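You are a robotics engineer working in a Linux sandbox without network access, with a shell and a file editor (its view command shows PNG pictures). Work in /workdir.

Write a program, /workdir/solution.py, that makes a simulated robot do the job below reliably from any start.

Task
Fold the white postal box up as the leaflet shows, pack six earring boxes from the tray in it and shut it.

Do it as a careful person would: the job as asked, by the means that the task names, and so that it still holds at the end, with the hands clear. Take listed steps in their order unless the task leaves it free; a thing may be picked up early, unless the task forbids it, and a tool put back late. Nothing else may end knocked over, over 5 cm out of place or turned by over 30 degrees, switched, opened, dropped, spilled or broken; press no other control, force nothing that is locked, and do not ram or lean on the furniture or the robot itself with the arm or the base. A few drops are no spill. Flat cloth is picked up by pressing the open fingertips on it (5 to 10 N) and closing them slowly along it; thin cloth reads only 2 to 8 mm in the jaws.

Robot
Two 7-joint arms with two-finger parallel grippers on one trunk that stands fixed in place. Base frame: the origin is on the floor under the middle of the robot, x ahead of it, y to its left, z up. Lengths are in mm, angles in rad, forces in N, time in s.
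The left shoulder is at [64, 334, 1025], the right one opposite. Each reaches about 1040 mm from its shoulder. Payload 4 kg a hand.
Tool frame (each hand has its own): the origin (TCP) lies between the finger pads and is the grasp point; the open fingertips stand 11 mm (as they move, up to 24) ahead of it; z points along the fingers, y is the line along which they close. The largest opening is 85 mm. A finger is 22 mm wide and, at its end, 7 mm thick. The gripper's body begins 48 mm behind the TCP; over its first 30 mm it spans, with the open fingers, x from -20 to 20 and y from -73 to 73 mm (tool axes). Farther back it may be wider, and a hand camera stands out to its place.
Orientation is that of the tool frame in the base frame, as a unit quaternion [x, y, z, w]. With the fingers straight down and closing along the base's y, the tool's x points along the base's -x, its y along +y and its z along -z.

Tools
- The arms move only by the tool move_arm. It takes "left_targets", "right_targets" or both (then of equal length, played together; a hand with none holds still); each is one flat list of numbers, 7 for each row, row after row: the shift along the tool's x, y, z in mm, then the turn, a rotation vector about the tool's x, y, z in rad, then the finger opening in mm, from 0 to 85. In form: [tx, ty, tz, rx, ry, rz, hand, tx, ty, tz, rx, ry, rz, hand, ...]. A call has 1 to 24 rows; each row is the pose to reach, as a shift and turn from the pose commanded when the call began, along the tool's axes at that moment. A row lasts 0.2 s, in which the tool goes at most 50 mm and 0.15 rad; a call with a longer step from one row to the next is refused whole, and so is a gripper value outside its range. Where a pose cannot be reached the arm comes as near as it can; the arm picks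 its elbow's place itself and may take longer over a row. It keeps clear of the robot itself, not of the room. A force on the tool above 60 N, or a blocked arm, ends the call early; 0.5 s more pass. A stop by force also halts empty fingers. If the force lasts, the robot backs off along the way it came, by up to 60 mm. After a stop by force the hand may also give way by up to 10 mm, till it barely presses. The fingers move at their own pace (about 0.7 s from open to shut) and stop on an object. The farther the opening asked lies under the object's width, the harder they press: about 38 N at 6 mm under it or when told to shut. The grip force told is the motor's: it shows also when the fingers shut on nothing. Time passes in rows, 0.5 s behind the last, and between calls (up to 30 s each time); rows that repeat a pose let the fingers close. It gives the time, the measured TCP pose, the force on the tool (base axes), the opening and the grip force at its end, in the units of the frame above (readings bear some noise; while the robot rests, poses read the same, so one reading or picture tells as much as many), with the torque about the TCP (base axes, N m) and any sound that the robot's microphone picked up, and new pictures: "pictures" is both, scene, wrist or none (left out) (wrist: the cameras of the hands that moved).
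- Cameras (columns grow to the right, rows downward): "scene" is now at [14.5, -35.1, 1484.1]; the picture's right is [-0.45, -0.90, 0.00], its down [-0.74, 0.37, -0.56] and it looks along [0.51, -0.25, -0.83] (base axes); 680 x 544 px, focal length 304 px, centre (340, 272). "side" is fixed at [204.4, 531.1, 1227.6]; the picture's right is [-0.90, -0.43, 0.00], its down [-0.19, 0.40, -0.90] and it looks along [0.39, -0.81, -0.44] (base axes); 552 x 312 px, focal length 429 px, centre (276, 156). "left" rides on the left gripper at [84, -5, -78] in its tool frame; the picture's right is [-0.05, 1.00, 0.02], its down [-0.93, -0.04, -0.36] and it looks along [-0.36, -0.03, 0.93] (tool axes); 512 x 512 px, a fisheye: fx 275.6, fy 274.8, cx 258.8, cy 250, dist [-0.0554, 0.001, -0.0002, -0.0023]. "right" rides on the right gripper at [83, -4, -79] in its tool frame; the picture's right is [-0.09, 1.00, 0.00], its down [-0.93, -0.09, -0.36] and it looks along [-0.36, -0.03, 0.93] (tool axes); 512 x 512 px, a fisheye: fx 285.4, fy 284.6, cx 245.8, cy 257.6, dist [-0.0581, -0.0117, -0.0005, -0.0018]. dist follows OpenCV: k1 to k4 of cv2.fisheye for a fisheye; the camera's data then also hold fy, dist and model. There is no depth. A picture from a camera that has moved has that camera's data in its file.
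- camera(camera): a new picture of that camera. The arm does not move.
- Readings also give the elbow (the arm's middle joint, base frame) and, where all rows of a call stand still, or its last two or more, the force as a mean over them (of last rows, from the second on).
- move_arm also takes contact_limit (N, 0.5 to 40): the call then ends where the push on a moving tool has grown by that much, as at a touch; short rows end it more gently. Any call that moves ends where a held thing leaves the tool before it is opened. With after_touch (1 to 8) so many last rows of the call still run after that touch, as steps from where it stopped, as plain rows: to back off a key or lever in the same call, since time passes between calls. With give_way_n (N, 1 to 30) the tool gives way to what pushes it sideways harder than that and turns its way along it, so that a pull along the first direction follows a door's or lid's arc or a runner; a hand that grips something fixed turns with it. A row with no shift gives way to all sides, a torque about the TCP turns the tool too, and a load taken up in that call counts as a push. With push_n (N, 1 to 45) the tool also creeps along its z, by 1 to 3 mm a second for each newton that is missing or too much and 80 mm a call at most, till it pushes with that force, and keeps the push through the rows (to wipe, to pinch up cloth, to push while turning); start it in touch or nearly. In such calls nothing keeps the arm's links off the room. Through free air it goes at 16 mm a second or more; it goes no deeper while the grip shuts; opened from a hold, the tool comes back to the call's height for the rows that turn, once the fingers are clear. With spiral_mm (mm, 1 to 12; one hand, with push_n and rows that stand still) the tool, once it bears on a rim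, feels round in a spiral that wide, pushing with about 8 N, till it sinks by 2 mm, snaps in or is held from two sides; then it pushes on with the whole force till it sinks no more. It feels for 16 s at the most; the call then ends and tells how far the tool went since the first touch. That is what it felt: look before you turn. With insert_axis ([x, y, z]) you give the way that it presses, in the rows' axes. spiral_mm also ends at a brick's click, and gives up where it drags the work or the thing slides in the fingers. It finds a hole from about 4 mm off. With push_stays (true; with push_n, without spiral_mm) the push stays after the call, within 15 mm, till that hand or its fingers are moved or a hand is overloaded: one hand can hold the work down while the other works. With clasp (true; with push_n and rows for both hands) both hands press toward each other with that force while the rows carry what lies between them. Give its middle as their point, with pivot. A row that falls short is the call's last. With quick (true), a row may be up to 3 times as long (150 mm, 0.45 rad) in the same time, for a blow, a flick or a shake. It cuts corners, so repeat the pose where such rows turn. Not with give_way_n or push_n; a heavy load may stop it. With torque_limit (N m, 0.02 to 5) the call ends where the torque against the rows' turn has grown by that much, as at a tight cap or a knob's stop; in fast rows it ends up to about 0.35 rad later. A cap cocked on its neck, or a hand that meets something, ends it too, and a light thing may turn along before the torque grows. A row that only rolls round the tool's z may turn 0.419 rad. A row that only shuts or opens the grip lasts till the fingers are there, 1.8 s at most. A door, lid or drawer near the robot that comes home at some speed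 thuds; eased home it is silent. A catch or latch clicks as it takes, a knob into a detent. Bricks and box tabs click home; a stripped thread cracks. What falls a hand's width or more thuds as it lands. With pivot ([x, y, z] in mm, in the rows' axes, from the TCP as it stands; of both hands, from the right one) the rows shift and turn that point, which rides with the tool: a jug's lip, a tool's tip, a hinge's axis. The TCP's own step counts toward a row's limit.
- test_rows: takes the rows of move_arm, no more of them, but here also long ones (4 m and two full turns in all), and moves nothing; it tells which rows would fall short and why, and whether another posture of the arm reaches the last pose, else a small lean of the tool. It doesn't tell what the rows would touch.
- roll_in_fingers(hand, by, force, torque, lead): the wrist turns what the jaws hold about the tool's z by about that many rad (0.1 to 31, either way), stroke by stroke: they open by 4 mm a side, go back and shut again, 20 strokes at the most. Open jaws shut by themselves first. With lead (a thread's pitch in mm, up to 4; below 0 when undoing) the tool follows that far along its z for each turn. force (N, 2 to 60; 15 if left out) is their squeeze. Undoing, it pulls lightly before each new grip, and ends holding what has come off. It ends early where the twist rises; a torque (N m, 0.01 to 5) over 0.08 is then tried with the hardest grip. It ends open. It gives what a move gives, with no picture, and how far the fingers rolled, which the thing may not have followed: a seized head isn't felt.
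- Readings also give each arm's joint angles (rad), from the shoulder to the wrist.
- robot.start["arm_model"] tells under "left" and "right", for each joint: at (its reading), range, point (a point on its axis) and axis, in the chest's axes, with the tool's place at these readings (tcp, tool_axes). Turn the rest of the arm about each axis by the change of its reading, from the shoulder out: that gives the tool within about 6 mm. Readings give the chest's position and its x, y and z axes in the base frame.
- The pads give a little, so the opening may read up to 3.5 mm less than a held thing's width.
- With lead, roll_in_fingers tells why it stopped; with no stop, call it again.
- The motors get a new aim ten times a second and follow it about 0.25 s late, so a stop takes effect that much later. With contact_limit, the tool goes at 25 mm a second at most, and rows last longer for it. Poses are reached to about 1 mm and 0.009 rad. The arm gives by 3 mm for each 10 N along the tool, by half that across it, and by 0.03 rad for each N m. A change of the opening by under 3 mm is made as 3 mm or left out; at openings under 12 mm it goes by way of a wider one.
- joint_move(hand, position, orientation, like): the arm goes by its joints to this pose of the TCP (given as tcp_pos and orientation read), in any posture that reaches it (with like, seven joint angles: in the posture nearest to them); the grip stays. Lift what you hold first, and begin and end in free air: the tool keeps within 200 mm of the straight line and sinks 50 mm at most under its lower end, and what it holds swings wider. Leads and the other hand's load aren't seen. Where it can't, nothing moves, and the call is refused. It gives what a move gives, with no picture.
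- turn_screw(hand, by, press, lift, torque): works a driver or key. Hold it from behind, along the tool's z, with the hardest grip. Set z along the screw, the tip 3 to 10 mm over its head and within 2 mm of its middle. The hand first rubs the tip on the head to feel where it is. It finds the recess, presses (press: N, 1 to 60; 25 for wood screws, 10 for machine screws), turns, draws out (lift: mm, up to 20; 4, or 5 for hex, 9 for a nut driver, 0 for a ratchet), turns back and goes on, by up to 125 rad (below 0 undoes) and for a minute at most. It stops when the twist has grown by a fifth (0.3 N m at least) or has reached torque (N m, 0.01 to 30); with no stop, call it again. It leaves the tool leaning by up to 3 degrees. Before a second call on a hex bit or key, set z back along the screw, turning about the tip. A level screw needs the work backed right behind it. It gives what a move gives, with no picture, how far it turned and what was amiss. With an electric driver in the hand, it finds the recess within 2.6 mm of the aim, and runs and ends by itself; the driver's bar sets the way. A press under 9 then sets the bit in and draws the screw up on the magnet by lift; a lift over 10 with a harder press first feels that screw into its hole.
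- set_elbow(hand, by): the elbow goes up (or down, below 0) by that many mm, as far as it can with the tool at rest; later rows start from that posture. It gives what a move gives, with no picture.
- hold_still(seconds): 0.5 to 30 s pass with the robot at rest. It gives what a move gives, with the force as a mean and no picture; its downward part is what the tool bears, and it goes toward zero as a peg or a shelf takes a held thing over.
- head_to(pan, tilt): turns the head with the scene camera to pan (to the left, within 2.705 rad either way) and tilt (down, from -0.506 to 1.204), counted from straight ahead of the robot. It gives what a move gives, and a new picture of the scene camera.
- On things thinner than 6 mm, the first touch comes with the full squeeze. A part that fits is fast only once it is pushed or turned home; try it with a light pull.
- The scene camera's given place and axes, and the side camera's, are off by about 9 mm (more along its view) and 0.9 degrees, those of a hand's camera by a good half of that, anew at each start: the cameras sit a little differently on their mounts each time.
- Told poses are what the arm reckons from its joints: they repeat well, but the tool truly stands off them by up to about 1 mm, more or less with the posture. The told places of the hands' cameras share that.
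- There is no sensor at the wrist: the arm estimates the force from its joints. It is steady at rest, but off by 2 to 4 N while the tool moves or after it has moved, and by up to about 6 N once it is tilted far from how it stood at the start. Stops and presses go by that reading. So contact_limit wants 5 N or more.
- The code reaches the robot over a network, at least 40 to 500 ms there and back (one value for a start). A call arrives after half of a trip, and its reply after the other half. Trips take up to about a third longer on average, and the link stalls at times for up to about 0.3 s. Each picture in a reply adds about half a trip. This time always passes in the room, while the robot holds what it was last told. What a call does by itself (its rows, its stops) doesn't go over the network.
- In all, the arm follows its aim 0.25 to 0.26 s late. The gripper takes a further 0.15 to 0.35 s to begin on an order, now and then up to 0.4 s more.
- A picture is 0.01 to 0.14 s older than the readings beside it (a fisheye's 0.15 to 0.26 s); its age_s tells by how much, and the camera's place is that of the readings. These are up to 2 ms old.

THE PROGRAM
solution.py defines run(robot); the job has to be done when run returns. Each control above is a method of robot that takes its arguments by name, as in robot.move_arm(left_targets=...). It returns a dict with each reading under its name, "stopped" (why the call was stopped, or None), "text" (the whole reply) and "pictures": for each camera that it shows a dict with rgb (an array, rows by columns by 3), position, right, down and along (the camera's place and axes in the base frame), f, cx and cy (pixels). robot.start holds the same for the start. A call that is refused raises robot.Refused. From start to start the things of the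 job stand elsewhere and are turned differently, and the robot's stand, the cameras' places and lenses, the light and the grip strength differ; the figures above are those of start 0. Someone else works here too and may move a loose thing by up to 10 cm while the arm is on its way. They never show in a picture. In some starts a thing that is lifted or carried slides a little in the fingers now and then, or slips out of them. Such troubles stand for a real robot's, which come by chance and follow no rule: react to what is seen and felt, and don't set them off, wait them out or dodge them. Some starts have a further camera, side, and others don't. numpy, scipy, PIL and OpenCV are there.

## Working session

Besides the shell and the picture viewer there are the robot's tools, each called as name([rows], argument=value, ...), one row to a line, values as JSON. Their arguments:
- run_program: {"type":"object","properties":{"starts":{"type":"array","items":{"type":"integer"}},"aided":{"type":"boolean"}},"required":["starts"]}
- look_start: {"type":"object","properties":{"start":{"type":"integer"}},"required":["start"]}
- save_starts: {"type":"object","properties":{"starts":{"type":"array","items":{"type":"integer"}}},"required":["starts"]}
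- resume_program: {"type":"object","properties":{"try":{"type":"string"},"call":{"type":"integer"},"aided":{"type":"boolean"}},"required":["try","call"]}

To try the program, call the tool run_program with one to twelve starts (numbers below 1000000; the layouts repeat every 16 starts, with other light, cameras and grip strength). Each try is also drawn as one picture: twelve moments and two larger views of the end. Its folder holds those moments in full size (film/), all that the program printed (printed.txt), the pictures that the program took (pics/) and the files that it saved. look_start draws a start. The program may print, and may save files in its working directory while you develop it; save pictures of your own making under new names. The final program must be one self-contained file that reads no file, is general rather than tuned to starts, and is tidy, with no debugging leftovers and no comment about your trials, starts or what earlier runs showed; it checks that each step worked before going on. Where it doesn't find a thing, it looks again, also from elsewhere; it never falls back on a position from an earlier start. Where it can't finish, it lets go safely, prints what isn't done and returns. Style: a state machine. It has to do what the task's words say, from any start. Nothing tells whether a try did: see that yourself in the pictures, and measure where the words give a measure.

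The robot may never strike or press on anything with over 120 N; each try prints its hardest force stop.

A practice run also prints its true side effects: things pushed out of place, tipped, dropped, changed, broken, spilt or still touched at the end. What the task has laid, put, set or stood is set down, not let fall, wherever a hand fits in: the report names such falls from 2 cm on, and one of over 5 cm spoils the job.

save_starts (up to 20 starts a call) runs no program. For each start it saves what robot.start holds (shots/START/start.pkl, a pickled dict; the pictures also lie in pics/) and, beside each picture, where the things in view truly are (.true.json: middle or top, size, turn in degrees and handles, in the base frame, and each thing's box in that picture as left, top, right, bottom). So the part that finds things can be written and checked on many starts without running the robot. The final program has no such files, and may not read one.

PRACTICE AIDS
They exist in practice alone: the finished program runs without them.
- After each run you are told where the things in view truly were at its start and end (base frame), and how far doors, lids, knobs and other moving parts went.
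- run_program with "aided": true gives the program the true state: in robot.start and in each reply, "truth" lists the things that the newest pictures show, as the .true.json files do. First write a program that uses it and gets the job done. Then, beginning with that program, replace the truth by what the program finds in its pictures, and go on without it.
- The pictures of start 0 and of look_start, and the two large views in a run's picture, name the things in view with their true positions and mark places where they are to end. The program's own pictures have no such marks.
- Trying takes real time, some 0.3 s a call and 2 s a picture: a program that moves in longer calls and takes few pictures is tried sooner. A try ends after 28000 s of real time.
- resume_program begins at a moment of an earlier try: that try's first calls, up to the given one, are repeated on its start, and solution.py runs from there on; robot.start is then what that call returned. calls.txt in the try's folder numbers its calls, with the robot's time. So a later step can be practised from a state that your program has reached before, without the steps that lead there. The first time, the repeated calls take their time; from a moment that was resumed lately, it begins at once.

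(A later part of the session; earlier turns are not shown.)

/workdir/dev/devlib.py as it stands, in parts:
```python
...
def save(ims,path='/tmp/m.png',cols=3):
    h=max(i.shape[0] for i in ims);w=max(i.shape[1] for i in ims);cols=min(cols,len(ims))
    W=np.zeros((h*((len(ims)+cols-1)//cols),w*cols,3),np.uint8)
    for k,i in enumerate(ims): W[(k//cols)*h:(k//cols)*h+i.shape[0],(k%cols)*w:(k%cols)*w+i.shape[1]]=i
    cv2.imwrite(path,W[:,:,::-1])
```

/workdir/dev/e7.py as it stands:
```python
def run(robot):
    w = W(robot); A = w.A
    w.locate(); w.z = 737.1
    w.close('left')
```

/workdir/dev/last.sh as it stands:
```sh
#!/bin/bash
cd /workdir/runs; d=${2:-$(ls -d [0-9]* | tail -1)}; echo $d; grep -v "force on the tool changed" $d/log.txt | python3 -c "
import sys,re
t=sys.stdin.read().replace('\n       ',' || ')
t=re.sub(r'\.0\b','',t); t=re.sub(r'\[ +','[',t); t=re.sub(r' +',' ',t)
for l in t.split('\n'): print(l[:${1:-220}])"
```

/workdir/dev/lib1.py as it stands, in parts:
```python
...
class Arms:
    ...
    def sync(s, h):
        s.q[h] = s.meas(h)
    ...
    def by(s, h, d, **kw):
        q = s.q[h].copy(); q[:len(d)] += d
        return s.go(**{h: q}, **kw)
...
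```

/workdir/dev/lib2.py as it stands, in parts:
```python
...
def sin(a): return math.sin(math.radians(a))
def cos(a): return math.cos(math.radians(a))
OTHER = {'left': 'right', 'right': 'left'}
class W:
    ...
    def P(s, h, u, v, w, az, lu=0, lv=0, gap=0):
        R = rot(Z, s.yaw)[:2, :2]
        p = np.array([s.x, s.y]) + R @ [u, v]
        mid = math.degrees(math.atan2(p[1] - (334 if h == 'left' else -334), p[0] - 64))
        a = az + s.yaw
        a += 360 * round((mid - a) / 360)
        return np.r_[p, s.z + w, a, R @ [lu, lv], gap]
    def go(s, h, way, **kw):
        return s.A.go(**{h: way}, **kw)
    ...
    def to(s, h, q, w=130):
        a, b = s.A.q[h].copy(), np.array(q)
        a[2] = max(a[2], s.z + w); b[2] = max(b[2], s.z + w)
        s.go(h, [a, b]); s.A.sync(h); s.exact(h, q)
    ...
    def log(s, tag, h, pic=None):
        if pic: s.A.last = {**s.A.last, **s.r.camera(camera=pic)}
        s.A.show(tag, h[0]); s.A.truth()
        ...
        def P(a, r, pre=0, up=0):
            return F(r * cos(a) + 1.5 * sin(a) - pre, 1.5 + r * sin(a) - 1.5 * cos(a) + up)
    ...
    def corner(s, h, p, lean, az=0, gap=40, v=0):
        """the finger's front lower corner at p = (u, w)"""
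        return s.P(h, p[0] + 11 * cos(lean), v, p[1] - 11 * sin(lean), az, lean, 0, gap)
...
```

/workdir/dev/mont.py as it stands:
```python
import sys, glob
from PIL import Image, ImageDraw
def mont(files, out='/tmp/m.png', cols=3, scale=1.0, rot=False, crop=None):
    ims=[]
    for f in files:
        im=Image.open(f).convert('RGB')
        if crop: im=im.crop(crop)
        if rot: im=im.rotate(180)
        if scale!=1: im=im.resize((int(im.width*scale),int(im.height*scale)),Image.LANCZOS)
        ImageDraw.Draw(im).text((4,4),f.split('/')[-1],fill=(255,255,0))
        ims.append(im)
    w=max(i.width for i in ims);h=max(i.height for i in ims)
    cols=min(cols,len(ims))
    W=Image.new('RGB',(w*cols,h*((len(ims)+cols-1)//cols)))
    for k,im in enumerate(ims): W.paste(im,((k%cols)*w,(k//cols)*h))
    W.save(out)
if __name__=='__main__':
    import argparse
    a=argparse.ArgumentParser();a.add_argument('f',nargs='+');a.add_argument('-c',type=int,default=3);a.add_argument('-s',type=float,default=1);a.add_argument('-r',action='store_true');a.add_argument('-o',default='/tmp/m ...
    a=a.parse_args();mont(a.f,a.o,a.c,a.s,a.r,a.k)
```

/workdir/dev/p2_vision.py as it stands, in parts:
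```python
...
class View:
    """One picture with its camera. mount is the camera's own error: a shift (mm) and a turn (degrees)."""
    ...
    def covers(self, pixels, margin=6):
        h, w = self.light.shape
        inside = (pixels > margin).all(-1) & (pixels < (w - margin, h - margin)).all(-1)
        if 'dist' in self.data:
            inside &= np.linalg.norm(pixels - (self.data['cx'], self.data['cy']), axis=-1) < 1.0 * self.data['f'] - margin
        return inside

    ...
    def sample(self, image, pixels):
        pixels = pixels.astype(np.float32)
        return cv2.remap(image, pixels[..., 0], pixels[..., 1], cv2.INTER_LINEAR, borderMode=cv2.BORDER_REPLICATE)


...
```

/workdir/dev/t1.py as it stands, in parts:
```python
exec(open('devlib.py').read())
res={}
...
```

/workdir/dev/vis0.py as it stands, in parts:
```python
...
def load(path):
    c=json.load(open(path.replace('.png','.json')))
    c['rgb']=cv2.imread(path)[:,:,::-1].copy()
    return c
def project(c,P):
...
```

```bash
cd /workdir/dev && ./last.sh 220; cd ../runs/038_start1/pics; python3 ../../../dev/mont.py $(ls *right.png | tail -12) -c 4 -s 0.7 -r
```

```text
038_start1
[5] side grab t=663.1 | r [330.9 -122.9 765. ] e=[-0.2 -0.5 -1.1] f=[2. 2.1 0.9] g=3.2 || [423, -101, 740] 89 1 bw=40.5 fw=89.2 iw=88.3 lbe=96.3 lfe=89.5 ls=91.3 lf=54.1 wt=90.6 
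[8] pre t=669.8 | l [427. 112.9 803.4] e=[0.2 0. 0.1] f=[2.6 0.8 -1.6] g=19.6 || [423, -101, 740] 89 1 fw=89.2 iw=88.3 lbe=96.3 lfe=89.5 ls=91.2 l=2.9 lf=54.1 wt=90.6 
[9] close t=673.5 | l [425.9 35.8 867.6] e=[0.4 -0.5 0.4] f=[1.2 1. -1.1] g=19.6 || [424, -102, 740] 89 1 fw=89.2 iw=88.3 lbe=96.3 lfe=89.5 ls=91.2 l=6.6 lf=54.1 wt=90.6 
[10] close t=676.2 | l [424.8 -38. 873.2] e=[0.7 -0.4 -0. ] f=[1.8 1.8 -2.5] g=19.6 || [424, -102, 740] 89 1 fw=89.2 iw=88.3 lfe=89.5 llw=103.1 ls=91.2 l=10 lf=54.1 wt=90.6 
[11] close t=678.2 | l [423.9 -66.9 847.1] e=[0.3 0.3 0.5] f=[2.9 1.9 0.1] g=19.6 || [424, -102, 739] 89 0 iw=88.3 lfe=89.5 llw=103.1 ls=90.3 l=27.9 lf=54.1 rlw=102.2 wt=90.6 
[12] close t=679.5 | l [423.6 -73.9 825.4] e=[0.1 -0.5 1.3] f=[1.1 0.4 2.5] g=20 || [424, -102, 739] 89 0 bw=91 lfe=89.5 llw=103.1 ls=90.3 l=40.1 lf=54.1 rlw=102.2 wt=90.6 
[13] close t=681.6 | l [423.7 -56. 791.5] e=[-0.1 0.1 0.7] f=[1.9 0.1 1.9] g=82.4 || [424, -102, 739] 88 0 bw=91 lbe=96.8 lfe=89.5 llw=103 ls=90.2 l=47.4 rbe=96.3 wt=90.6 
[16] close t=689.5 | l [424.3 -62.1 777.4] e=[0.6 -0.3 0.9] f=[1.5 0.4 0.4] g=77.9 || [424, -105, 739] 88 0 bw=91 fw=89.2 iw=88.3 lbe=96.8 l=69.2 lf=54.1 rbe=96.3 wt=90.6 
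[17] push t=691.6 | r [420.7 -195. 794.1] e=[-0.1 -0.1 -0.4] f=[3.3 0.3 -1.5] g=50.4 || [424, -105, 739] 88 0 bw=91 fw=89.2 iw=88.3 lbe=96.8 l=69.2 lf=54.1 rbe=96.3 wt=90.6 
[18] push t=693.2 | r [420.8 -187. 789.6] e=[-0.3 -0.1 0.1] f=[2.1 -0.5 -1.1] g=50.4 || [424, -105, 739] 88 0 bw=90.9 fw=89.2 iw=88.3 lbe=96.8 l=69.1 lf=54.4 rbe=95.3 wt=90.6 
[19] push t=694.9 | r [421.4 -181. 784.8] e=[0. -1.1 0.3] f=[1.8 -3. -2.1] g=50.4 || [424, -105, 739] 88 0 bw=90.3 fw=89.2 iw=88.3 lbe=96.8 l=69.1 lf=70.2 rbe=93.6 wt=90.6 
[20] push t=697.4 | r [421.5 -173.4 779.7] e=[-0.1 -0.5 -0.8] f=[2.8 -3.5 -2.9] g=50.4 || [424, -105, 739] 88 0 bw=86 fw=89.2 iw=88.3 lbe=96.8 l=73.9 lf=82.5 rbe=93.6 wt=90.6 
[21] close t=699.3 | l [425. -66. 779.1] e=[-0.4 -0.4 4.7] f=[-1.5 2.6 6.5] g=78.5 || [424, -105, 739] 88 0 bw=82.7 fw=89.2 iw=88.3 lbe=93.9 l=78 lf=76.8 rbe=93.6 wt=90.6 
[22] close t=701 | l [425.4 -67.1 778.5] e=[-0. -1.1 6.3] f=[-1.2 3.2 9.4] g=79.2 || [424, -105, 739] 88 0 bw=82.4 fw=89.2 iw=88.3 lbe=89.7 lfe=89.5 l=79 lf=74.1 wt=90.6 
[23] close t=702.9 | l [425.9 -67.4 778.4] e=[0.6 -1. 8.5] f=[-1.5 3.1 13.2] g=79.6 || [424, -105, 739] 88 1 bw=82.5 fw=89.2 iw=88.3 lfe=89.5 l=79.8 lf=71.7 rbe=89.1 wt=90.6 
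[24] close t=705.4 | l [427.7 -65.1 770.8] e=[2.3 1.4 3.7] f=[0.3 2.4 7.1] g=77.2 || [424, -105, 739] 88 0 bw=81.9 fw=89.2 iw=88.3 lbe=88.9 l=77.6 lf=71.7 rbe=89.1 wt=90.6 
 note: ['stopped in row 6 (left hand): the held thing left the tool; the commanded pose is now the measured one']
[25] away t=707.6 | r [421.3 -199.4 787.4] e=[0. 0. 0.] f=[3. 1.2 -0.8] g=50.4 || [424, -105, 739] 88 0 bw=90.7 fw=89.2 iw=88.3 lbe=90.1 l=82.1 lf=46 rbe=90 wt=90.6 
[26] close t=708.9 | l [426.7 -65.7 768.7] e=[1.4 0.8 1.6] f=[1.3 0.5 0.4] g=74.3 || [424, -105, 739] 88 0 bw=90.7 fw=89.2 iw=88.3 lbe=90.1 l=83.8 lf=46 rbe=90 wt=90.6 
[27] close t=710.9 | l [426.8 -67.3 769.3] e=[1.5 -0.8 4.7] f=[1.1 -0.6 4.3] g=74 || [424, -105, 739] 88 0 bw=90.7 fw=89.2 iw=88.3 lbe=90.1 l=83.9 lf=45.1 rbe=90 wt=90.6 
[28] off t=714.5 | l [426.2 -62.9 802.6] e=[0.8 0.2 0.5] f=[0.5 -0.2 -0.4] g=75.6 || [424, -105, 739] 88 0 bw=85.1 fw=89.2 iw=88.3 lfe=89.5 l=72 lf=45 rbe=90 wt=90.6 
[28] off t=735.6 | l [426.3 -62.7 802.4] e=[0.9 0.4 0.3] f=[0.5 0. -0.5] g=75.6 || [424, -105, 739] 88 0 bw=85 fw=89.2 iw=88.3 lfe=89.5 l=72 lf=45 rbe=90 wt=90.6 
[28] off t=756.6 | l [426.3 -62.7 802.4] e=[0.9 0.4 0.3] f=[0.4 0.1 -0.7] g=75.6 || [424, -106, 739] 88 0 bw=85 fw=89.2 iw=88.3 lfe=89.5 l=72 lf=45 rbe=90 wt=90.6 
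```

View /tmp/m.png

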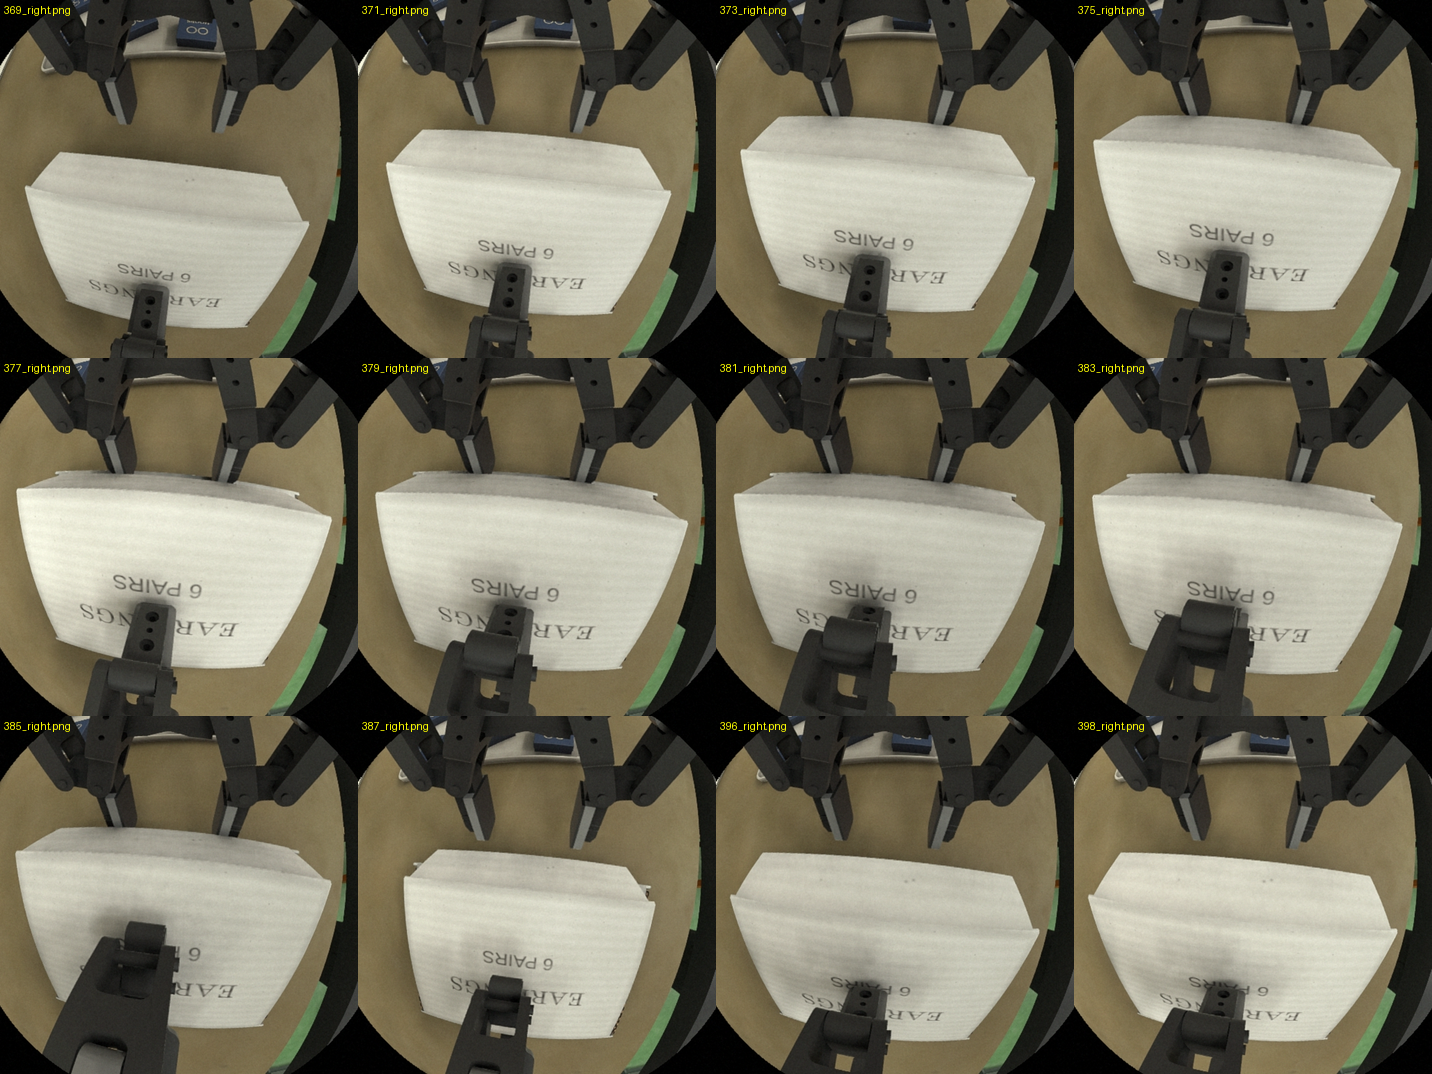

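```bash
cd /workdir/dev && cat >> lib2.py <<'EOF'
    def close(s, h):
        o = OTHER[h]
        def S(gap, back=0): return s.P(o, -22 - back * sin(45), 91.5, 29 + back * cos(45), 0, -45, 0, gap)
        s.to(o, S(25, 60), w=130); s.go(o, S(25), step=15); s.go(o, [S(0)] * 5, step=100); s.log('side grab', o)
        s.A.by(o, [0, 0, -3])
        def L(b, e, r=80, lean=35, off=0):
            p = np.array([69 + 37 * cos(b), 1.5 + 37 * sin(b)]) + r * np.array([-cos(e), sin(e)]) + (1.5 + off) * np.array([sin(e), cos(e)])
            return s.corner(h, p, lean, gap=50)
        s.to(h, L(38, 140, 112, off=25), w=200); s.log('pre', h)
        for q in (L(65, 110, 112), L(90, 80, 110), L(90, 60, 100), L(90, 42, 88)):
            s.go(h, q, step=8); s.log('close', h)
        s.go(o, [S(20)] * 4 + [S(20, 70)], step=20)
        def B(u, w, lean=3): return s.P(o, u - 11 * cos(lean), 0, w - 11 * sin(lean), 180, -lean, 0, 50)
        s.A.sync(o); s.go(o, [B(-130, 90), B(-100, 56)], step=20)
        s.go(h, [L(90, 30, 84), L(90, 17)], step=5); s.log('close', h)
        for q in (B(-80, 56), B(-72, 52), B(-65, 47), B(-58, 43.5)):
            s.go(o, q, step=4); s.log('push', o, 'right')
        for q in (L(90, 13), L(90, 9), L(90, 5)):
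            s.go(h, q, step=3); s.log('close', h, 'right')
        s.go(o, [B(-85, 50)], step=5); s.log('away', o, 'right')
        for q in (L(90, 0), L(90, 0, off=-5)):
            s.go(h, q, step=3); s.log('close', h, 'right')
        s.go(h, L(90, 0, off=40), step=5); s.log('off', h, 'side')
        for i in range(2):
            s.A.last = s.r.hold_still(seconds=20); s.log('off', h, 'right')
EOF
cat lib1.py lib2.py e7.py > ../solution.py
```

```text
(no output)
```

resume_program(try="037_start1", call=293, aided=true)

```text
start 1: the program ran to its end; ended at 752 s after 43 calls; force stops 0; side effects: post box lid is still touched; picture: runs/039_start1/film.png
truly, at the start (base frame, mm): white postal box middle [412.0, -138.0, 739.0], turned -90.0 degrees; earring box middle [409.0, -324.0, 749.0], turned -1.0 degrees; white postal box inside top [414.0, -138.0, 740.0], turned -90.0 degrees; earring box middle [477.0, -338.0, 749.0], turned 33.0 degrees; earring box middle [410.0, -404.0, 749.0], turned 84.0 degrees; earring box middle [473.0, -401.0, 749.0], turned -71.0 degrees; earring box middle [570.0, -402.0, 749.0], turned -66.0 degrees; earring box middle [556.0, -318.0, 749.0], turned 87.0 degrees; white postal box left side middle [412.0, -28.0, 739.0], turned to 0.0 degrees (shut 90.0, open 0.0); white postal box left front ear middle [323.0, -29.0, 739.0], turned to 0.0 degrees (shut 90.0, open 0.0); white postal box left back ear middle [499.0, -28.0, 739.0], turned to 0.0 degrees (shut 90.0, open 0.0); white postal box front wall middle [325.0, -139.0, 739.0], turned to -0.0 degrees (shut 90.0, open 0.0); white postal box wall top middle [303.0, -139.0, 739.0], turned to -0.0 degrees (shut 90.0, open 0.0); white postal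 box inner wall middle [281.0, -139.0, 739.0], turned to 0.0 degrees (shut 90.0, open 0.0); white postal box back wall middle [500.0, -138.0, 739.0], turned to -0.0 degrees (shut 90.0, open 0.0); white postal box left lid wing middle [585.0, -37.0, 739.0], turned to 0.0 degrees (shut 90.0, open 0.0)
truly, at the end (base frame, mm): white postal box middle [423.0, -95.0, 739.0], turned -1.0 degrees; earring box middle [409.0, -324.0, 749.0], turned -1.0 degrees; white postal box inside top [423.0, -93.0, 740.0], turned -1.0 degrees; earring box middle [477.0, -338.0, 749.0], turned 33.0 degrees; earring box middle [410.0, -404.0, 749.0], turned 84.0 degrees; earring box middle [473.0, -401.0, 749.0], turned -71.0 degrees; earring box middle [570.0, -402.0, 749.0], turned -66.0 degrees; earring box middle [556.0, -318.0, 749.0], turned 87.0 degrees; white postal box lid middle [424.0, -82.0, 798.0], turned to 76.2 degrees (shut 90.0, open 0.0); white postal box lid flap middle [422.0, -155.0, 822.0], turned to 12.1 degrees (shut 90.0, open 0.0); white postal box wall top middle [422.0, -161.0, 776.0], turned to 91.0 degrees (shut 90.0, open 0.0); white postal box front wall middle [422.0, -164.0, 757.0], turned to 89.2 degrees (shut 90.0, open 0.0); white postal box inner wall middle [422.0, -157.0, 757.0], turned to 87.9 degrees (shut 90.0, open 0.0); white postal box left lid wing middle [340.0, -87.0, 786.0], turned to 103.0 degrees (shut 90.0, open 0.0); white postal box back wall middle [425.0, -24.0, 757.0], turned to 83.3 degrees (shut 90.0, open 0.0); white postal box left side middle [332.0, -93.0, 757.0], turned to 90.4 degrees (shut 90.0, open 0.0)
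truly, parts that move: white postal box left side turns from 90 (shut) to 0 (open) degrees: 0 at the start, 0 to 91.6 on the way, 90.4 at the end; white postal box left front ear turns from 90 (shut) to 0 (open) degrees: 0 at the start, 0 to 0 on the way, 0 at the end; white postal box left back ear turns from 90 (shut) to 0 (open) degrees: 0 at the start, 0 to 96.3 on the way, 96.3 at the end; white postal box front wall turns from 90 (shut) to 0 (open) degrees: -0 at the start, -0 to 89.2 on the way, 89.2 at the end; white postal box wall top turns from 90 (shut) to 0 (open) degrees: -0 at the start, -0 to 91 on the way, 91 at the end; white postal box inner wall turns from 90 (shut) to 0 (open) degrees: 0 at the start, 0 to 88.3 on the way, 87.9 at the end; white postal box back wall turns from 90 (shut) to 0 (open) degrees: -0 at the start, -0 to 90.9 on the way, 83.3 at the end; white postal box left lid wing turns from 90 (shut) to 0 (open) degrees: 0 at the start, 0 to 103.1 on the way, 103 at the end
```

```bash
cd /workdir/dev && ./last.sh 220; cd ../runs/039_start1/pics; python3 ../../../dev/mont.py $(ls *right.png | tail -12) -c 4 -s 0.6
```

```text
039_start1
[4] side grab t=662.2 | r [330.7 -123.2 765.5] e=[-0.4 -0.8 -0.6] f=[0.5 0.1 0.9] g=3.2 || [422, -101, 739] 89 0 bw=40.5 fw=89.2 iw=88.3 lbe=96.3 llw=103.1 ls=91.2 lf=54.1 wt=90.6 
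[8] pre t=668.1 | l [427.4 108. 807.2] e=[0.8 0.1 0.4] f=[2.4 -1.2 -1.3] g=49.7 || [422, -101, 740] 89 1 fw=89.2 iw=88.3 lbe=96.3 ls=91.2 l=2.9 lf=54.1 rlw=102.2 wt=90.6 
[9] close t=671.5 | l [426.4 30.8 870.6] e=[1. -0.5 0. ] f=[2.9 1.8 -1.4] g=49.7 || [422, -101, 740] 89 1 fw=89.2 iw=88.3 lbe=96.3 ls=91.2 l=6.3 lf=54.1 rlw=102.2 wt=90.6 
[10] close t=674.2 | l [424.6 -41.7 877.1] e=[0.6 -0.1 -0.8] f=[1.3 1.5 -1.2] g=49.7 || [423, -101, 740] 89 1 fw=89.2 iw=88.3 llw=103.1 ls=91.1 l=10.3 lf=54.1 rlw=102.2 wt=90.6 
[11] close t=675.9 | l [423.7 -73. 856.3] e=[0.2 -0.3 -0.3] f=[1.7 1.9 0.4] g=49.7 || [423, -101, 739] 89 0 fw=89.2 iw=88.3 llw=103.1 ls=90.5 l=29.4 lf=54.1 rlw=102.2 wt=90.6 
[12] close t=677.5 | l [424. -88.2 828.7] e=[0.8 0.2 -0.5] f=[0.6 0. 1.4] g=49.7 || [423, -101, 739] 89 0 bw=90.9 iw=88.3 llw=103.1 ls=90.4 l=47.4 lf=54.1 rlw=102.2 wt=90.6 
[16] close t=689 | l [424. -99.9 793.4] e=[0.9 0.2 -0.7] f=[1.2 -1.6 2.7] g=49.7 || [423, -103, 739] 89 0 bw=90.9 fw=89.2 iw=88.3 llw=103 l=79.1 lf=54.1 rlw=102.2 wt=90.6 
[17] push t=690.9 | r [421.1 -192.2 792.6] e=[-0.3 0.8 0.1] f=[0.9 0.7 -0.9] g=49.1 || [423, -103, 739] 89 0 bw=90.8 fw=89.2 iw=88.3 llw=103 l=79.2 lf=54.1 rlw=102.2 wt=90.6 
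[18] push t=692.6 | r [421.6 -185. 788.5] e=[0.1 0. 0. ] f=[0.8 1.2 -0.3] g=49.1 || [423, -103, 739] 89 0 bw=90.8 fw=89.2 iw=88.3 llw=103 l=79.2 lf=54.1 rlw=102.2 wt=90.6 
[19] push t=694.3 | r [421.7 -177.6 783.6] e=[0. 0.4 0.1] f=[0.5 -0.2 -0.1] g=49.1 || [423, -98, 739] 89 0 bw=89.1 fw=89.2 iw=88.3 llw=103 l=82.7 lf=54.7 rlw=102.2 wt=90.6 
[20] push t=695.8 | r [421.9 -172.2 782. ] e=[0.1 -1.2 2. ] f=[-0.4 -3.7 6.2] g=49.7 || [423, -95, 739] 89 0 bw=85.2 fw=89.2 iw=88.3 llw=103 l=87.6 lf=47.8 rlw=102.2 wt=90.6 
[21] close t=697.3 | l [424.2 -100.6 790.8] e=[1.2 1. 2.1] f=[1.2 2.2 5. ] g=50 || [423, -95, 739] 89 0 bw=85.2 fw=89.2 iw=88.3 llw=103 l=88.5 lf=43.3 rlw=102.2 wt=90.6 
[22] close t=698.7 | l [424.6 -101.2 787.8] e=[1.6 1.6 4.5] f=[1.5 3.8 9.7] g=50.4 || [423, -95, 739] 89 0 bw=85.5 fw=89.2 iw=88.3 llw=103 l=90.4 lf=28.5 rlw=102.2 wt=90.6 
[23] close t=700.2 | l [424.6 -103.7 784.7] e=[1.6 -0.1 6.9] f=[-0.7 3.9 13.5] g=50.8 || [423, -95, 739] 89 0 bw=88.7 fw=89.1 iw=88.3 llw=103 l=89.7 lf=4.6 rlw=102.2 wt=90.6 
[24] away t=702.5 | r [421.3 -197.4 786.1] e=[-0. 0.6 -0.4] f=[1.6 1.3 0.4] g=49.1 || [423, -95, 739] 89 0 bw=89.5 fw=89.1 iw=88.3 llw=103 l=89.1 lf=2.3 rlw=102.2 wt=90.6 
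[25] close t=704.2 | l [424.3 -104.6 784.1] e=[1.4 -0.7 13.3] f=[-1.4 5.5 23.5] g=52 || [423, -95, 739] 89 0 bw=90.4 fw=89.1 iw=88.3 llw=103 l=88.3 lf=0.5 rlw=102.2 wt=90.6 
[26] close t=705.7 | l [424.4 -105.2 783.7] e=[0. 0. 0.] f=[-3. 6.2 32.2] g=53.3 || [423, -95, 739] 89 0 bw=90.8 fw=89.2 iw=88.1 llw=103 l=88.1 lf=-4.1 rlw=102.2 wt=90.8 
 note: ['stopped in row 6 (left hand): the held thing left the tool; the commanded pose is now the measured one']
[28] off t=709.7 | l [423.3 -104.2 811. ] e=[0.4 -0.2 0.2] f=[1.7 0.9 -1.5] g=49.7 || [423, -95, 739] 89 0 bw=83.3 fw=89.2 iw=87.9 llw=103 l=76.1 lf=12.1 rlw=102.2 wt=91 
[28] off t=730.7 | l [423.4 -104.3 810.8] e=[0.4 -0.3 0. ] f=[1.8 0.3 -1.1] g=49.7 || [423, -95, 739] 89 0 bw=83.3 fw=89.2 iw=87.9 llw=103 l=76.2 lf=12.1 rlw=102.2 wt=91 
[28] off t=751.8 | l [423.4 -104.2 810.8] e=[0.4 -0.2 0. ] f=[1.7 0.5 -1.1] g=49.7 || [423, -95, 739] 89 0 bw=83.3 fw=89.2 iw=87.9 llw=103 l=76.2 lf=12.1 rlw=102.2 wt=91 
```

View /tmp/m.png

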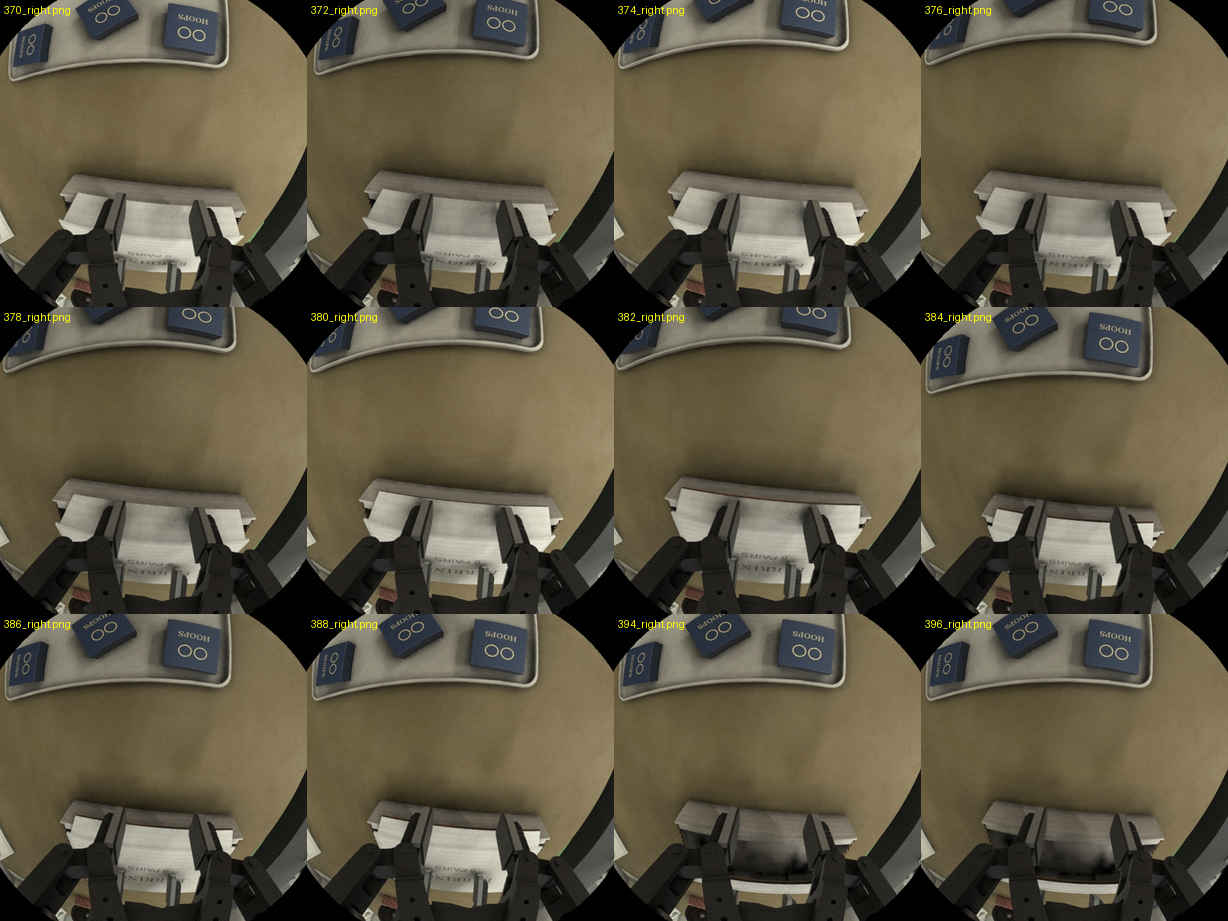

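```bash
cd /workdir/dev && python3 - <<'EOF'
t=open('lib2.py').read()
a=t.rindex("        def L(b, e, r=80, lean=35, off=0):")
t=t[:a]+t[a:].replace("(1.5 + off) *","(1.5 + off + max(0, 22 * sin(lean - e))) *").replace("r=80","r=95").replace("L(90, 42, 88)","L(90, 42, 98)").replace("L(90, 30, 84)","L(90, 30, 96)")
open('lib2.py','w').write(t)
EOF
cat lib1.py lib2.py e7.py > ../solution.py
```

```text
(no output)
```

resume_program(try="037_start1", call=293, aided=true)

```text
start 1: the program ran to its end; ended at 751 s after 42 calls; force stops 0; side effects: none; picture: runs/040_start1/film.png
truly, at the start (base frame, mm): white postal box middle [412.0, -138.0, 739.0], turned -90.0 degrees; earring box middle [409.0, -324.0, 749.0], turned -1.0 degrees; white postal box inside top [414.0, -138.0, 740.0], turned -90.0 degrees; earring box middle [477.0, -338.0, 749.0], turned 33.0 degrees; earring box middle [410.0, -404.0, 749.0], turned 84.0 degrees; earring box middle [473.0, -401.0, 749.0], turned -71.0 degrees; earring box middle [570.0, -402.0, 749.0], turned -66.0 degrees; earring box middle [556.0, -318.0, 749.0], turned 87.0 degrees; white postal box left side middle [412.0, -28.0, 739.0], turned to 0.0 degrees (shut 90.0, open 0.0); white postal box left front ear middle [323.0, -29.0, 739.0], turned to 0.0 degrees (shut 90.0, open 0.0); white postal box left back ear middle [499.0, -28.0, 739.0], turned to 0.0 degrees (shut 90.0, open 0.0); white postal box front wall middle [325.0, -139.0, 739.0], turned to -0.0 degrees (shut 90.0, open 0.0); white postal box wall top middle [303.0, -139.0, 739.0], turned to -0.0 degrees (shut 90.0, open 0.0); white postal box inner wall middle [281.0, -139.0, 739.0], turned to 0.0 degrees (shut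 90.0, open 0.0); white postal box back wall middle [500.0, -138.0, 739.0], turned to -0.0 degrees (shut 90.0, open 0.0); white postal box left lid wing middle [585.0, -37.0, 739.0], turned to 0.0 degrees (shut 90.0, open 0.0)
truly, at the end (base frame, mm): white postal box middle [422.0, -101.0, 739.0], turned -1.0 degrees; earring box middle [409.0, -324.0, 749.0], turned -1.0 degrees; white postal box inside top [422.0, -99.0, 740.0], turned -1.0 degrees; earring box middle [477.0, -338.0, 749.0], turned 33.0 degrees; earring box middle [410.0, -404.0, 749.0], turned 84.0 degrees; earring box middle [473.0, -401.0, 749.0], turned -71.0 degrees; earring box middle [570.0, -402.0, 749.0], turned -66.0 degrees; earring box middle [556.0, -318.0, 749.0], turned 87.0 degrees; white postal box wall top middle [421.0, -167.0, 776.0], turned to 90.6 degrees (shut 90.0, open 0.0); white postal box front wall middle [421.0, -170.0, 757.0], turned to 89.2 degrees (shut 90.0, open 0.0); white postal box inner wall middle [421.0, -163.0, 758.0], turned to 88.3 degrees (shut 90.0, open 0.0); white postal box lid flap middle [421.0, -158.0, 755.0], turned to 82.5 degrees (shut 90.0, open 0.0); white postal box lid middle [422.0, -93.0, 772.0], turned to 96.6 degrees (shut 90.0, open 0.0); white postal box back wall middle [423.0, -30.0, 757.0], turned to 86.4 degrees (shut 90.0, open 0.0); white postal box right side middle [513.0, -102.0, 757.0], turned to 91.8 degrees (shut 90.0, open 0.0); white postal box left side middle [331.0, -99.0, 757.0], turned to 90.4 degrees (shut 90.0, open 0.0)
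truly, parts that move: white postal box left side turns from 90 (shut) to 0 (open) degrees: 0 at the start, 0 to 91.6 on the way, 90.4 at the end; white postal box left front ear turns from 90 (shut) to 0 (open) degrees: 0 at the start, 0 to 0 on the way, 0 at the end; white postal box left back ear turns from 90 (shut) to 0 (open) degrees: 0 at the start, 0 to 96.3 on the way, 96.3 at the end; white postal box front wall turns from 90 (shut) to 0 (open) degrees: -0 at the start, -0 to 89.2 on the way, 89.2 at the end; white postal box wall top turns from 90 (shut) to 0 (open) degrees: -0 at the start, -0 to 90.6 on the way, 90.6 at the end; white postal box inner wall turns from 90 (shut) to 0 (open) degrees: 0 at the start, 0 to 88.3 on the way, 88.3 at the end; white postal box back wall turns from 90 (shut) to 0 (open) degrees: -0 at the start, -0 to 90.9 on the way, 86.4 at the end; white postal box left lid wing turns from 90 (shut) to 0 (open) degrees: 0 at the start, 0 to 103.1 on the way, 102 at the end
```

```bash
cd /workdir/dev && ./last.sh 220 | tail -17
```

```text
[11] close t=675.9 | l [423.7 -73. 856.3] e=[0.2 -0.3 -0.3] f=[1.7 1.9 0.4] g=49.7 || [423, -101, 739] 89 0 fw=89.2 iw=88.3 llw=103.1 ls=90.5 l=29.4 lf=54.1 rlw=102.2 wt=90.6 
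[12] close t=677.5 | l [424.4 -96. 835.2] e=[1.3 -0.2 -0.8] f=[1.2 1.5 0.4] g=49.7 || [423, -102, 739] 89 0 fw=89.2 iw=88.3 llw=103.1 ls=90.4 l=47.6 lf=54.1 rlw=102.2 wt=90.6 
[16] close t=689 | l [423.9 -112.2 803.8] e=[1. 0.2 -1.2] f=[1.3 0.1 1.8] g=49.7 || [423, -102, 739] 89 0 bw=90.9 fw=89.2 iw=88.3 llw=103 l=72.7 lf=54.1 rlw=102.2 wt=90.6 
[17] push t=690.9 | r [422.2 -192.6 792.2] e=[0.8 0.4 -0.3] f=[1. 0.9 -0.6] g=49.1 || [423, -102, 739] 89 0 bw=90.9 fw=89.2 iw=88.3 llw=103 l=72.8 lf=54.1 rlw=102.2 wt=90.6 
[18] push t=692.6 | r [421.9 -186. 788.1] e=[0.4 -1. -0.4] f=[1.2 -1.2 -1. ] g=49.1 || [423, -102, 739] 89 0 bw=90.1 fw=89.2 iw=88.3 llw=103 l=73.1 lf=67.5 rlw=102.2 wt=90.6 
[19] push t=694.3 | r [422. -179.4 783.2] e=[0.3 -1.4 -0.3] f=[1.1 -2.2 -2.1] g=49.1 || [423, -102, 739] 89 0 bw=89.8 fw=89.2 iw=88.3 llw=103 l=73.7 lf=82.7 rlw=102.2 wt=90.6 
[20] push t=695.8 | r [421.6 -172.4 779.5] e=[-0.2 -1.4 -0.5] f=[-0.4 -2.7 -1.4] g=49.1 || [422, -101, 739] 89 0 bw=87.3 fw=89.2 iw=88.3 llw=103 l=77 lf=91.9 rlw=102.2 wt=90.6 
[21] close t=697.3 | l [424. -113.8 799.8] e=[1.2 0.5 -0.3] f=[1.1 2.4 1.6] g=50 || [422, -100, 739] 89 0 bw=88 fw=89.2 iw=88.3 llw=103 l=79.5 lf=91.3 rlw=102.2 wt=90.6 
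[22] close t=698.7 | l [423.8 -116.5 793.7] e=[1.1 -0.4 -1.4] f=[2.4 0.1 0.7] g=49.7 || [422, -101, 739] 89 0 bw=85.1 fw=89.1 iw=88.3 llw=103 l=87.3 lf=87.8 rlw=102.2 wt=90.6 
[23] close t=700.2 | l [424. -117. 789.7] e=[1.2 0.5 -0.3] f=[1.1 0.6 2.2] g=49.7 || [422, -101, 739] 89 0 bw=85.4 fw=89.1 iw=88.3 llw=103 l=90.1 lf=87 rlw=102.2 wt=90.6 
[24] away t=702.5 | r [421.3 -197.8 786.7] e=[-0. 0.2 0.2] f=[1.8 1.5 0.4] g=49.1 || [422, -101, 739] 89 0 bw=85.3 fw=89.1 iw=88.3 llw=102.8 l=90.3 lf=86.9 rlw=102.1 wt=90.6 
[25] close t=704.2 | l [423.7 -118.4 783.1] e=[1. 0.5 -0.3] f=[1.6 1.1 1.9] g=49.7 || [422, -101, 739] 89 0 bw=86 fw=89.2 iw=88.3 llw=102.3 l=94.2 lf=84.7 rlw=101.9 wt=90.6 
[26] close t=705.7 | l [423.6 -118.9 779.1] e=[0.9 0.1 0.7] f=[1.2 -0.5 5.3] g=49.7 || [422, -101, 739] 89 0 bw=86.4 fw=89.2 iw=88.3 llw=102 l=96.5 lf=82.6 rlw=101.5 wt=90.6 
[27] off t=708.6 | l [423.9 -119.3 821.8] e=[1.2 -0.4 -1.6] f=[2.3 -0.1 -1. ] g=49.7 || [422, -101, 739] 89 0 bw=86.4 fw=89.2 iw=88.3 llw=102 l=96.6 lf=82.5 rlw=101.5 wt=90.6 
[27] off t=729.6 | l [423.9 -119.2 821.6] e=[1.2 -0.2 -1.8] f=[2.3 -0.2 -1.2] g=49.7 || [422, -101, 739] 89 0 bw=86.4 fw=89.2 iw=88.3 llw=102 l=96.6 lf=82.5 rlw=101.5 wt=90.6 
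[27] off t=750.7 | l [423.9 -119.2 821.6] e=[1.2 -0.2 -1.8] f=[2.2 -0.1 -1.1] g=49.7 || [422, -101, 739] 89 0 bw=86.4 fw=89.2 iw=88.3 llw=102 l=96.6 lf=82.5 rlw=101.5 wt=90.6 
```

```bash
cd /workdir/dev; cat e3.py e4.py e5.py e6.py; tail -25 ../runs/025_start1/solution.py; ls ../shots/0 ../shots/0/pics; cat > t2.py <<'EOF'
exec(open('devlib.py').read())
ims=[]
for i in range(16):
    s=pickle.load(open(f'../shots/{i}/start.pkl','rb'))
    v=View(s['pictures']['scene'],'scene')
    xs,ys=np.meshgrid(np.arange(950,150,-3.),np.arange(600,-650,-3.),indexing='ij')
    P=np.stack([xs,ys,np.full_like(xs,740)],-1)
    px=v.project(P); im=v.sample(v.rgb,px)*v.covers(px,0)[...,None]
    im=np.ascontiguousarray(im.astype(np.uint8)); cv2.putText(im,str(i),(4,20),0,0.7,(255,255,0),2)
    ims.append(im)
save(ims,cols=4)
EOF
python3 t2.py
```

```text
import pickle
def run(robot):
    A = Arms(robot)
    out = {'start': {k: v for k, v in robot.start.items() if k != 'pictures'}, 'views': []}
    def keep(tag):
        out['views'].append((tag, A.last))
    print(A.q)
    A.go(left=[420, 260, 1060, -180, 0, 0, 85], right=[400, -380, 1060, -180, 0, 0, 85], pictures='wrist'); keep('park')
    A.last = robot.head_to(pan=-0.12, tilt=0.98); keep('scene')
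    T = [t for t in A.last['truth'] if t['name'] == 'white postal box'][0]
    a = math.radians(T['yaw'] + 90)
    c = np.array(T['centre'][:2]) + 57 * np.array([math.cos(a), math.sin(a)])
    z = 740
    def view(h, az, H, back=30):
        d = np.array([math.cos(math.radians(az)), math.sin(math.radians(az))])
        A.go(**{h: [*(c - back * d), z + H, az, 0, 0, 85]}, pictures='wrist'); keep(h); A.show('', h[0])
    view('left', -180, 190); view('left', -90, 120); view('left', 0, 190); view('left', 90, 120)
    A.go(left=[420, 280, 1000, 90, 0, 0, 85], right=[450, -330, 1000, -90, 0, 0, 85], pictures='wrist'); keep('park2')
    view('right', -90, 120); view('right', 0, 190); view('right', 90, 120); view('right', 180, 190)
    pickle.dump(out, open('survey.pkl', 'wb'))
def run(robot):
    A = Arms(robot)
    cx, cy, z0 = 412, -138, 737
    A.go(left=[420, 300, 1000, -180, 0, 0, 85], right=[cx+40, cy, 900, -90, 0, 0, 0])
    for lean, gap, n in (((0, 0), 0, 6), ((0, 0), 0, 20), ((0, -20), 0, 10), ((20, 0), 0, 10), ((0, 0), 30, 20)):
        cx, cy, _, _ = A.box()
        A.go(right=[cx + 50, cy - 20, z0 + 14, -90, *lean, gap])
        A.by('right', [0, 0, -30], contact_limit=6)
        A.go(right=[A.q['right']] * 3, push_n=n); A.show(f'press {lean} {gap} {n}', 'r')
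        A.by('right', [0, 30, 0], step=5, push_n=n); A.show('drag', 'r'); A.truth()
        A.by('right', [0, 0, 20]); A.show('up', 'r')
    cx, cy, _, _ = A.box()
    A.go(right=[cx + 50, cy - 128.5 - 11 - 4, z0 + 40, -90, 0, 0, 85])
    A.by('right', [0, 0, -50], contact_limit=6); A.show('table', 'r')
    A.by('right', [0, 0, 0.8]); A.show('table', 'r')
    A.by('right', [0, 60, 0], step=10); A.show('push', 'r'); A.truth()
    A.by('right', [0, 60, 0], step=20); A.show('push', 'r'); A.truth()
    A.by('right', [0, 0, 100], pictures='both'); A.show(); A.truth()
def run(robot):
    w = W(robot); A = w.A
    w.locate()
    w.front('right')
    w.curl('right')
    w.roll('right')
    A.by('right', [0, 0, 0], pictures='both'); A.truth()
def run(robot):
    w = W(robot); A = w.A
    w.locate(); h = 'left'
    A.q[h][6] = 50
    F, P = w.flap_pose(h, (0, 91.5), 90, 50)
    w.go(h, [P(75, 37, 2, -8), P(90, 28, 2)], step=5)
    for wait in (0, 0, 30, 30, 60):
        w.go(h, [P(a, 28, 2) for a in (90, 105, 120, 133)], step=8); w.log('top', h)
        for k in range(wait // 30): A.last = robot.hold_still(seconds=30)
        if wait: w.log('held', h)
        w.go(h, [P(105, 28), P(90, 28), P(90, 28, -18)], step=10); w.log(f'rest {wait}', h)
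            i = s.chain(b, c1, c2, r, 1.5 - press)
            gap = gap or (2 - i[0]) / cos(tilt)
            return Q((i[0] + gap * cos(tilt), i[1] - gap * sin(tilt)), i)
        s.to(h, R(36, 0, 55, 30, press=-18, gap=33), w=90); s.log('pre', h, 'side')
        for q in (R(60, 4, 66, 30, gap=33), R(78, 9, 78, 30, gap=33), R(87, 13, 85, 30, gap=33), R(88, 40, 86, 20, press=2), R(88, 60, 88, 10, press=2), R(89, 75, 89, 4, press=2), R(90, 90, 90, 0)):
            s.go(h, q, step=5); s.go(h, [q] * 2); s.log(f'roll', h, 'side')
        q[6] = 0
        s.go(h, [q] * 5); s.log('shut', h, 'side')
        q[6] = 30
        s.go(h, [q] * 5); s.log('open', h, 'side')
        s.rise(h, 90); s.log('up', h, 'side')
def run(robot):
    w = W(robot); A = w.A
    w.locate()
    w.ear('right', -1, -1, side=90); w.nudge('right', -1)
    w.park('right'); w.park('left'); w.log('', 'left', 'scene'); w.locate()
    w.hold('right', 0, -40, -90)
    w.ear('left', -1, 1, side=90); w.nudge('left', 1)
    w.park('right'); w.park('left'); w.log('', 'left', 'scene'); w.locate()
    w.carry('left', 1, 420, -100, 90)
    w.park('left', 90); w.park('right', -90); w.log('', 'left', 'scene'); w.locate()
    w.front('right')
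    w.curl('right', 10)
    w.roll('right')
    A.by('right', [0, 0, 0], pictures='both'); A.truth()
../shots/0:
pics
start.pkl

../shots/0/pics:
000_left.json
000_left.png
000_left.true.json
000_right.json
000_right.png
000_right.true.json
000_scene.json
000_scene.png
000_scene.true.json
000_side.json
000_side.png
000_side.true.json
```

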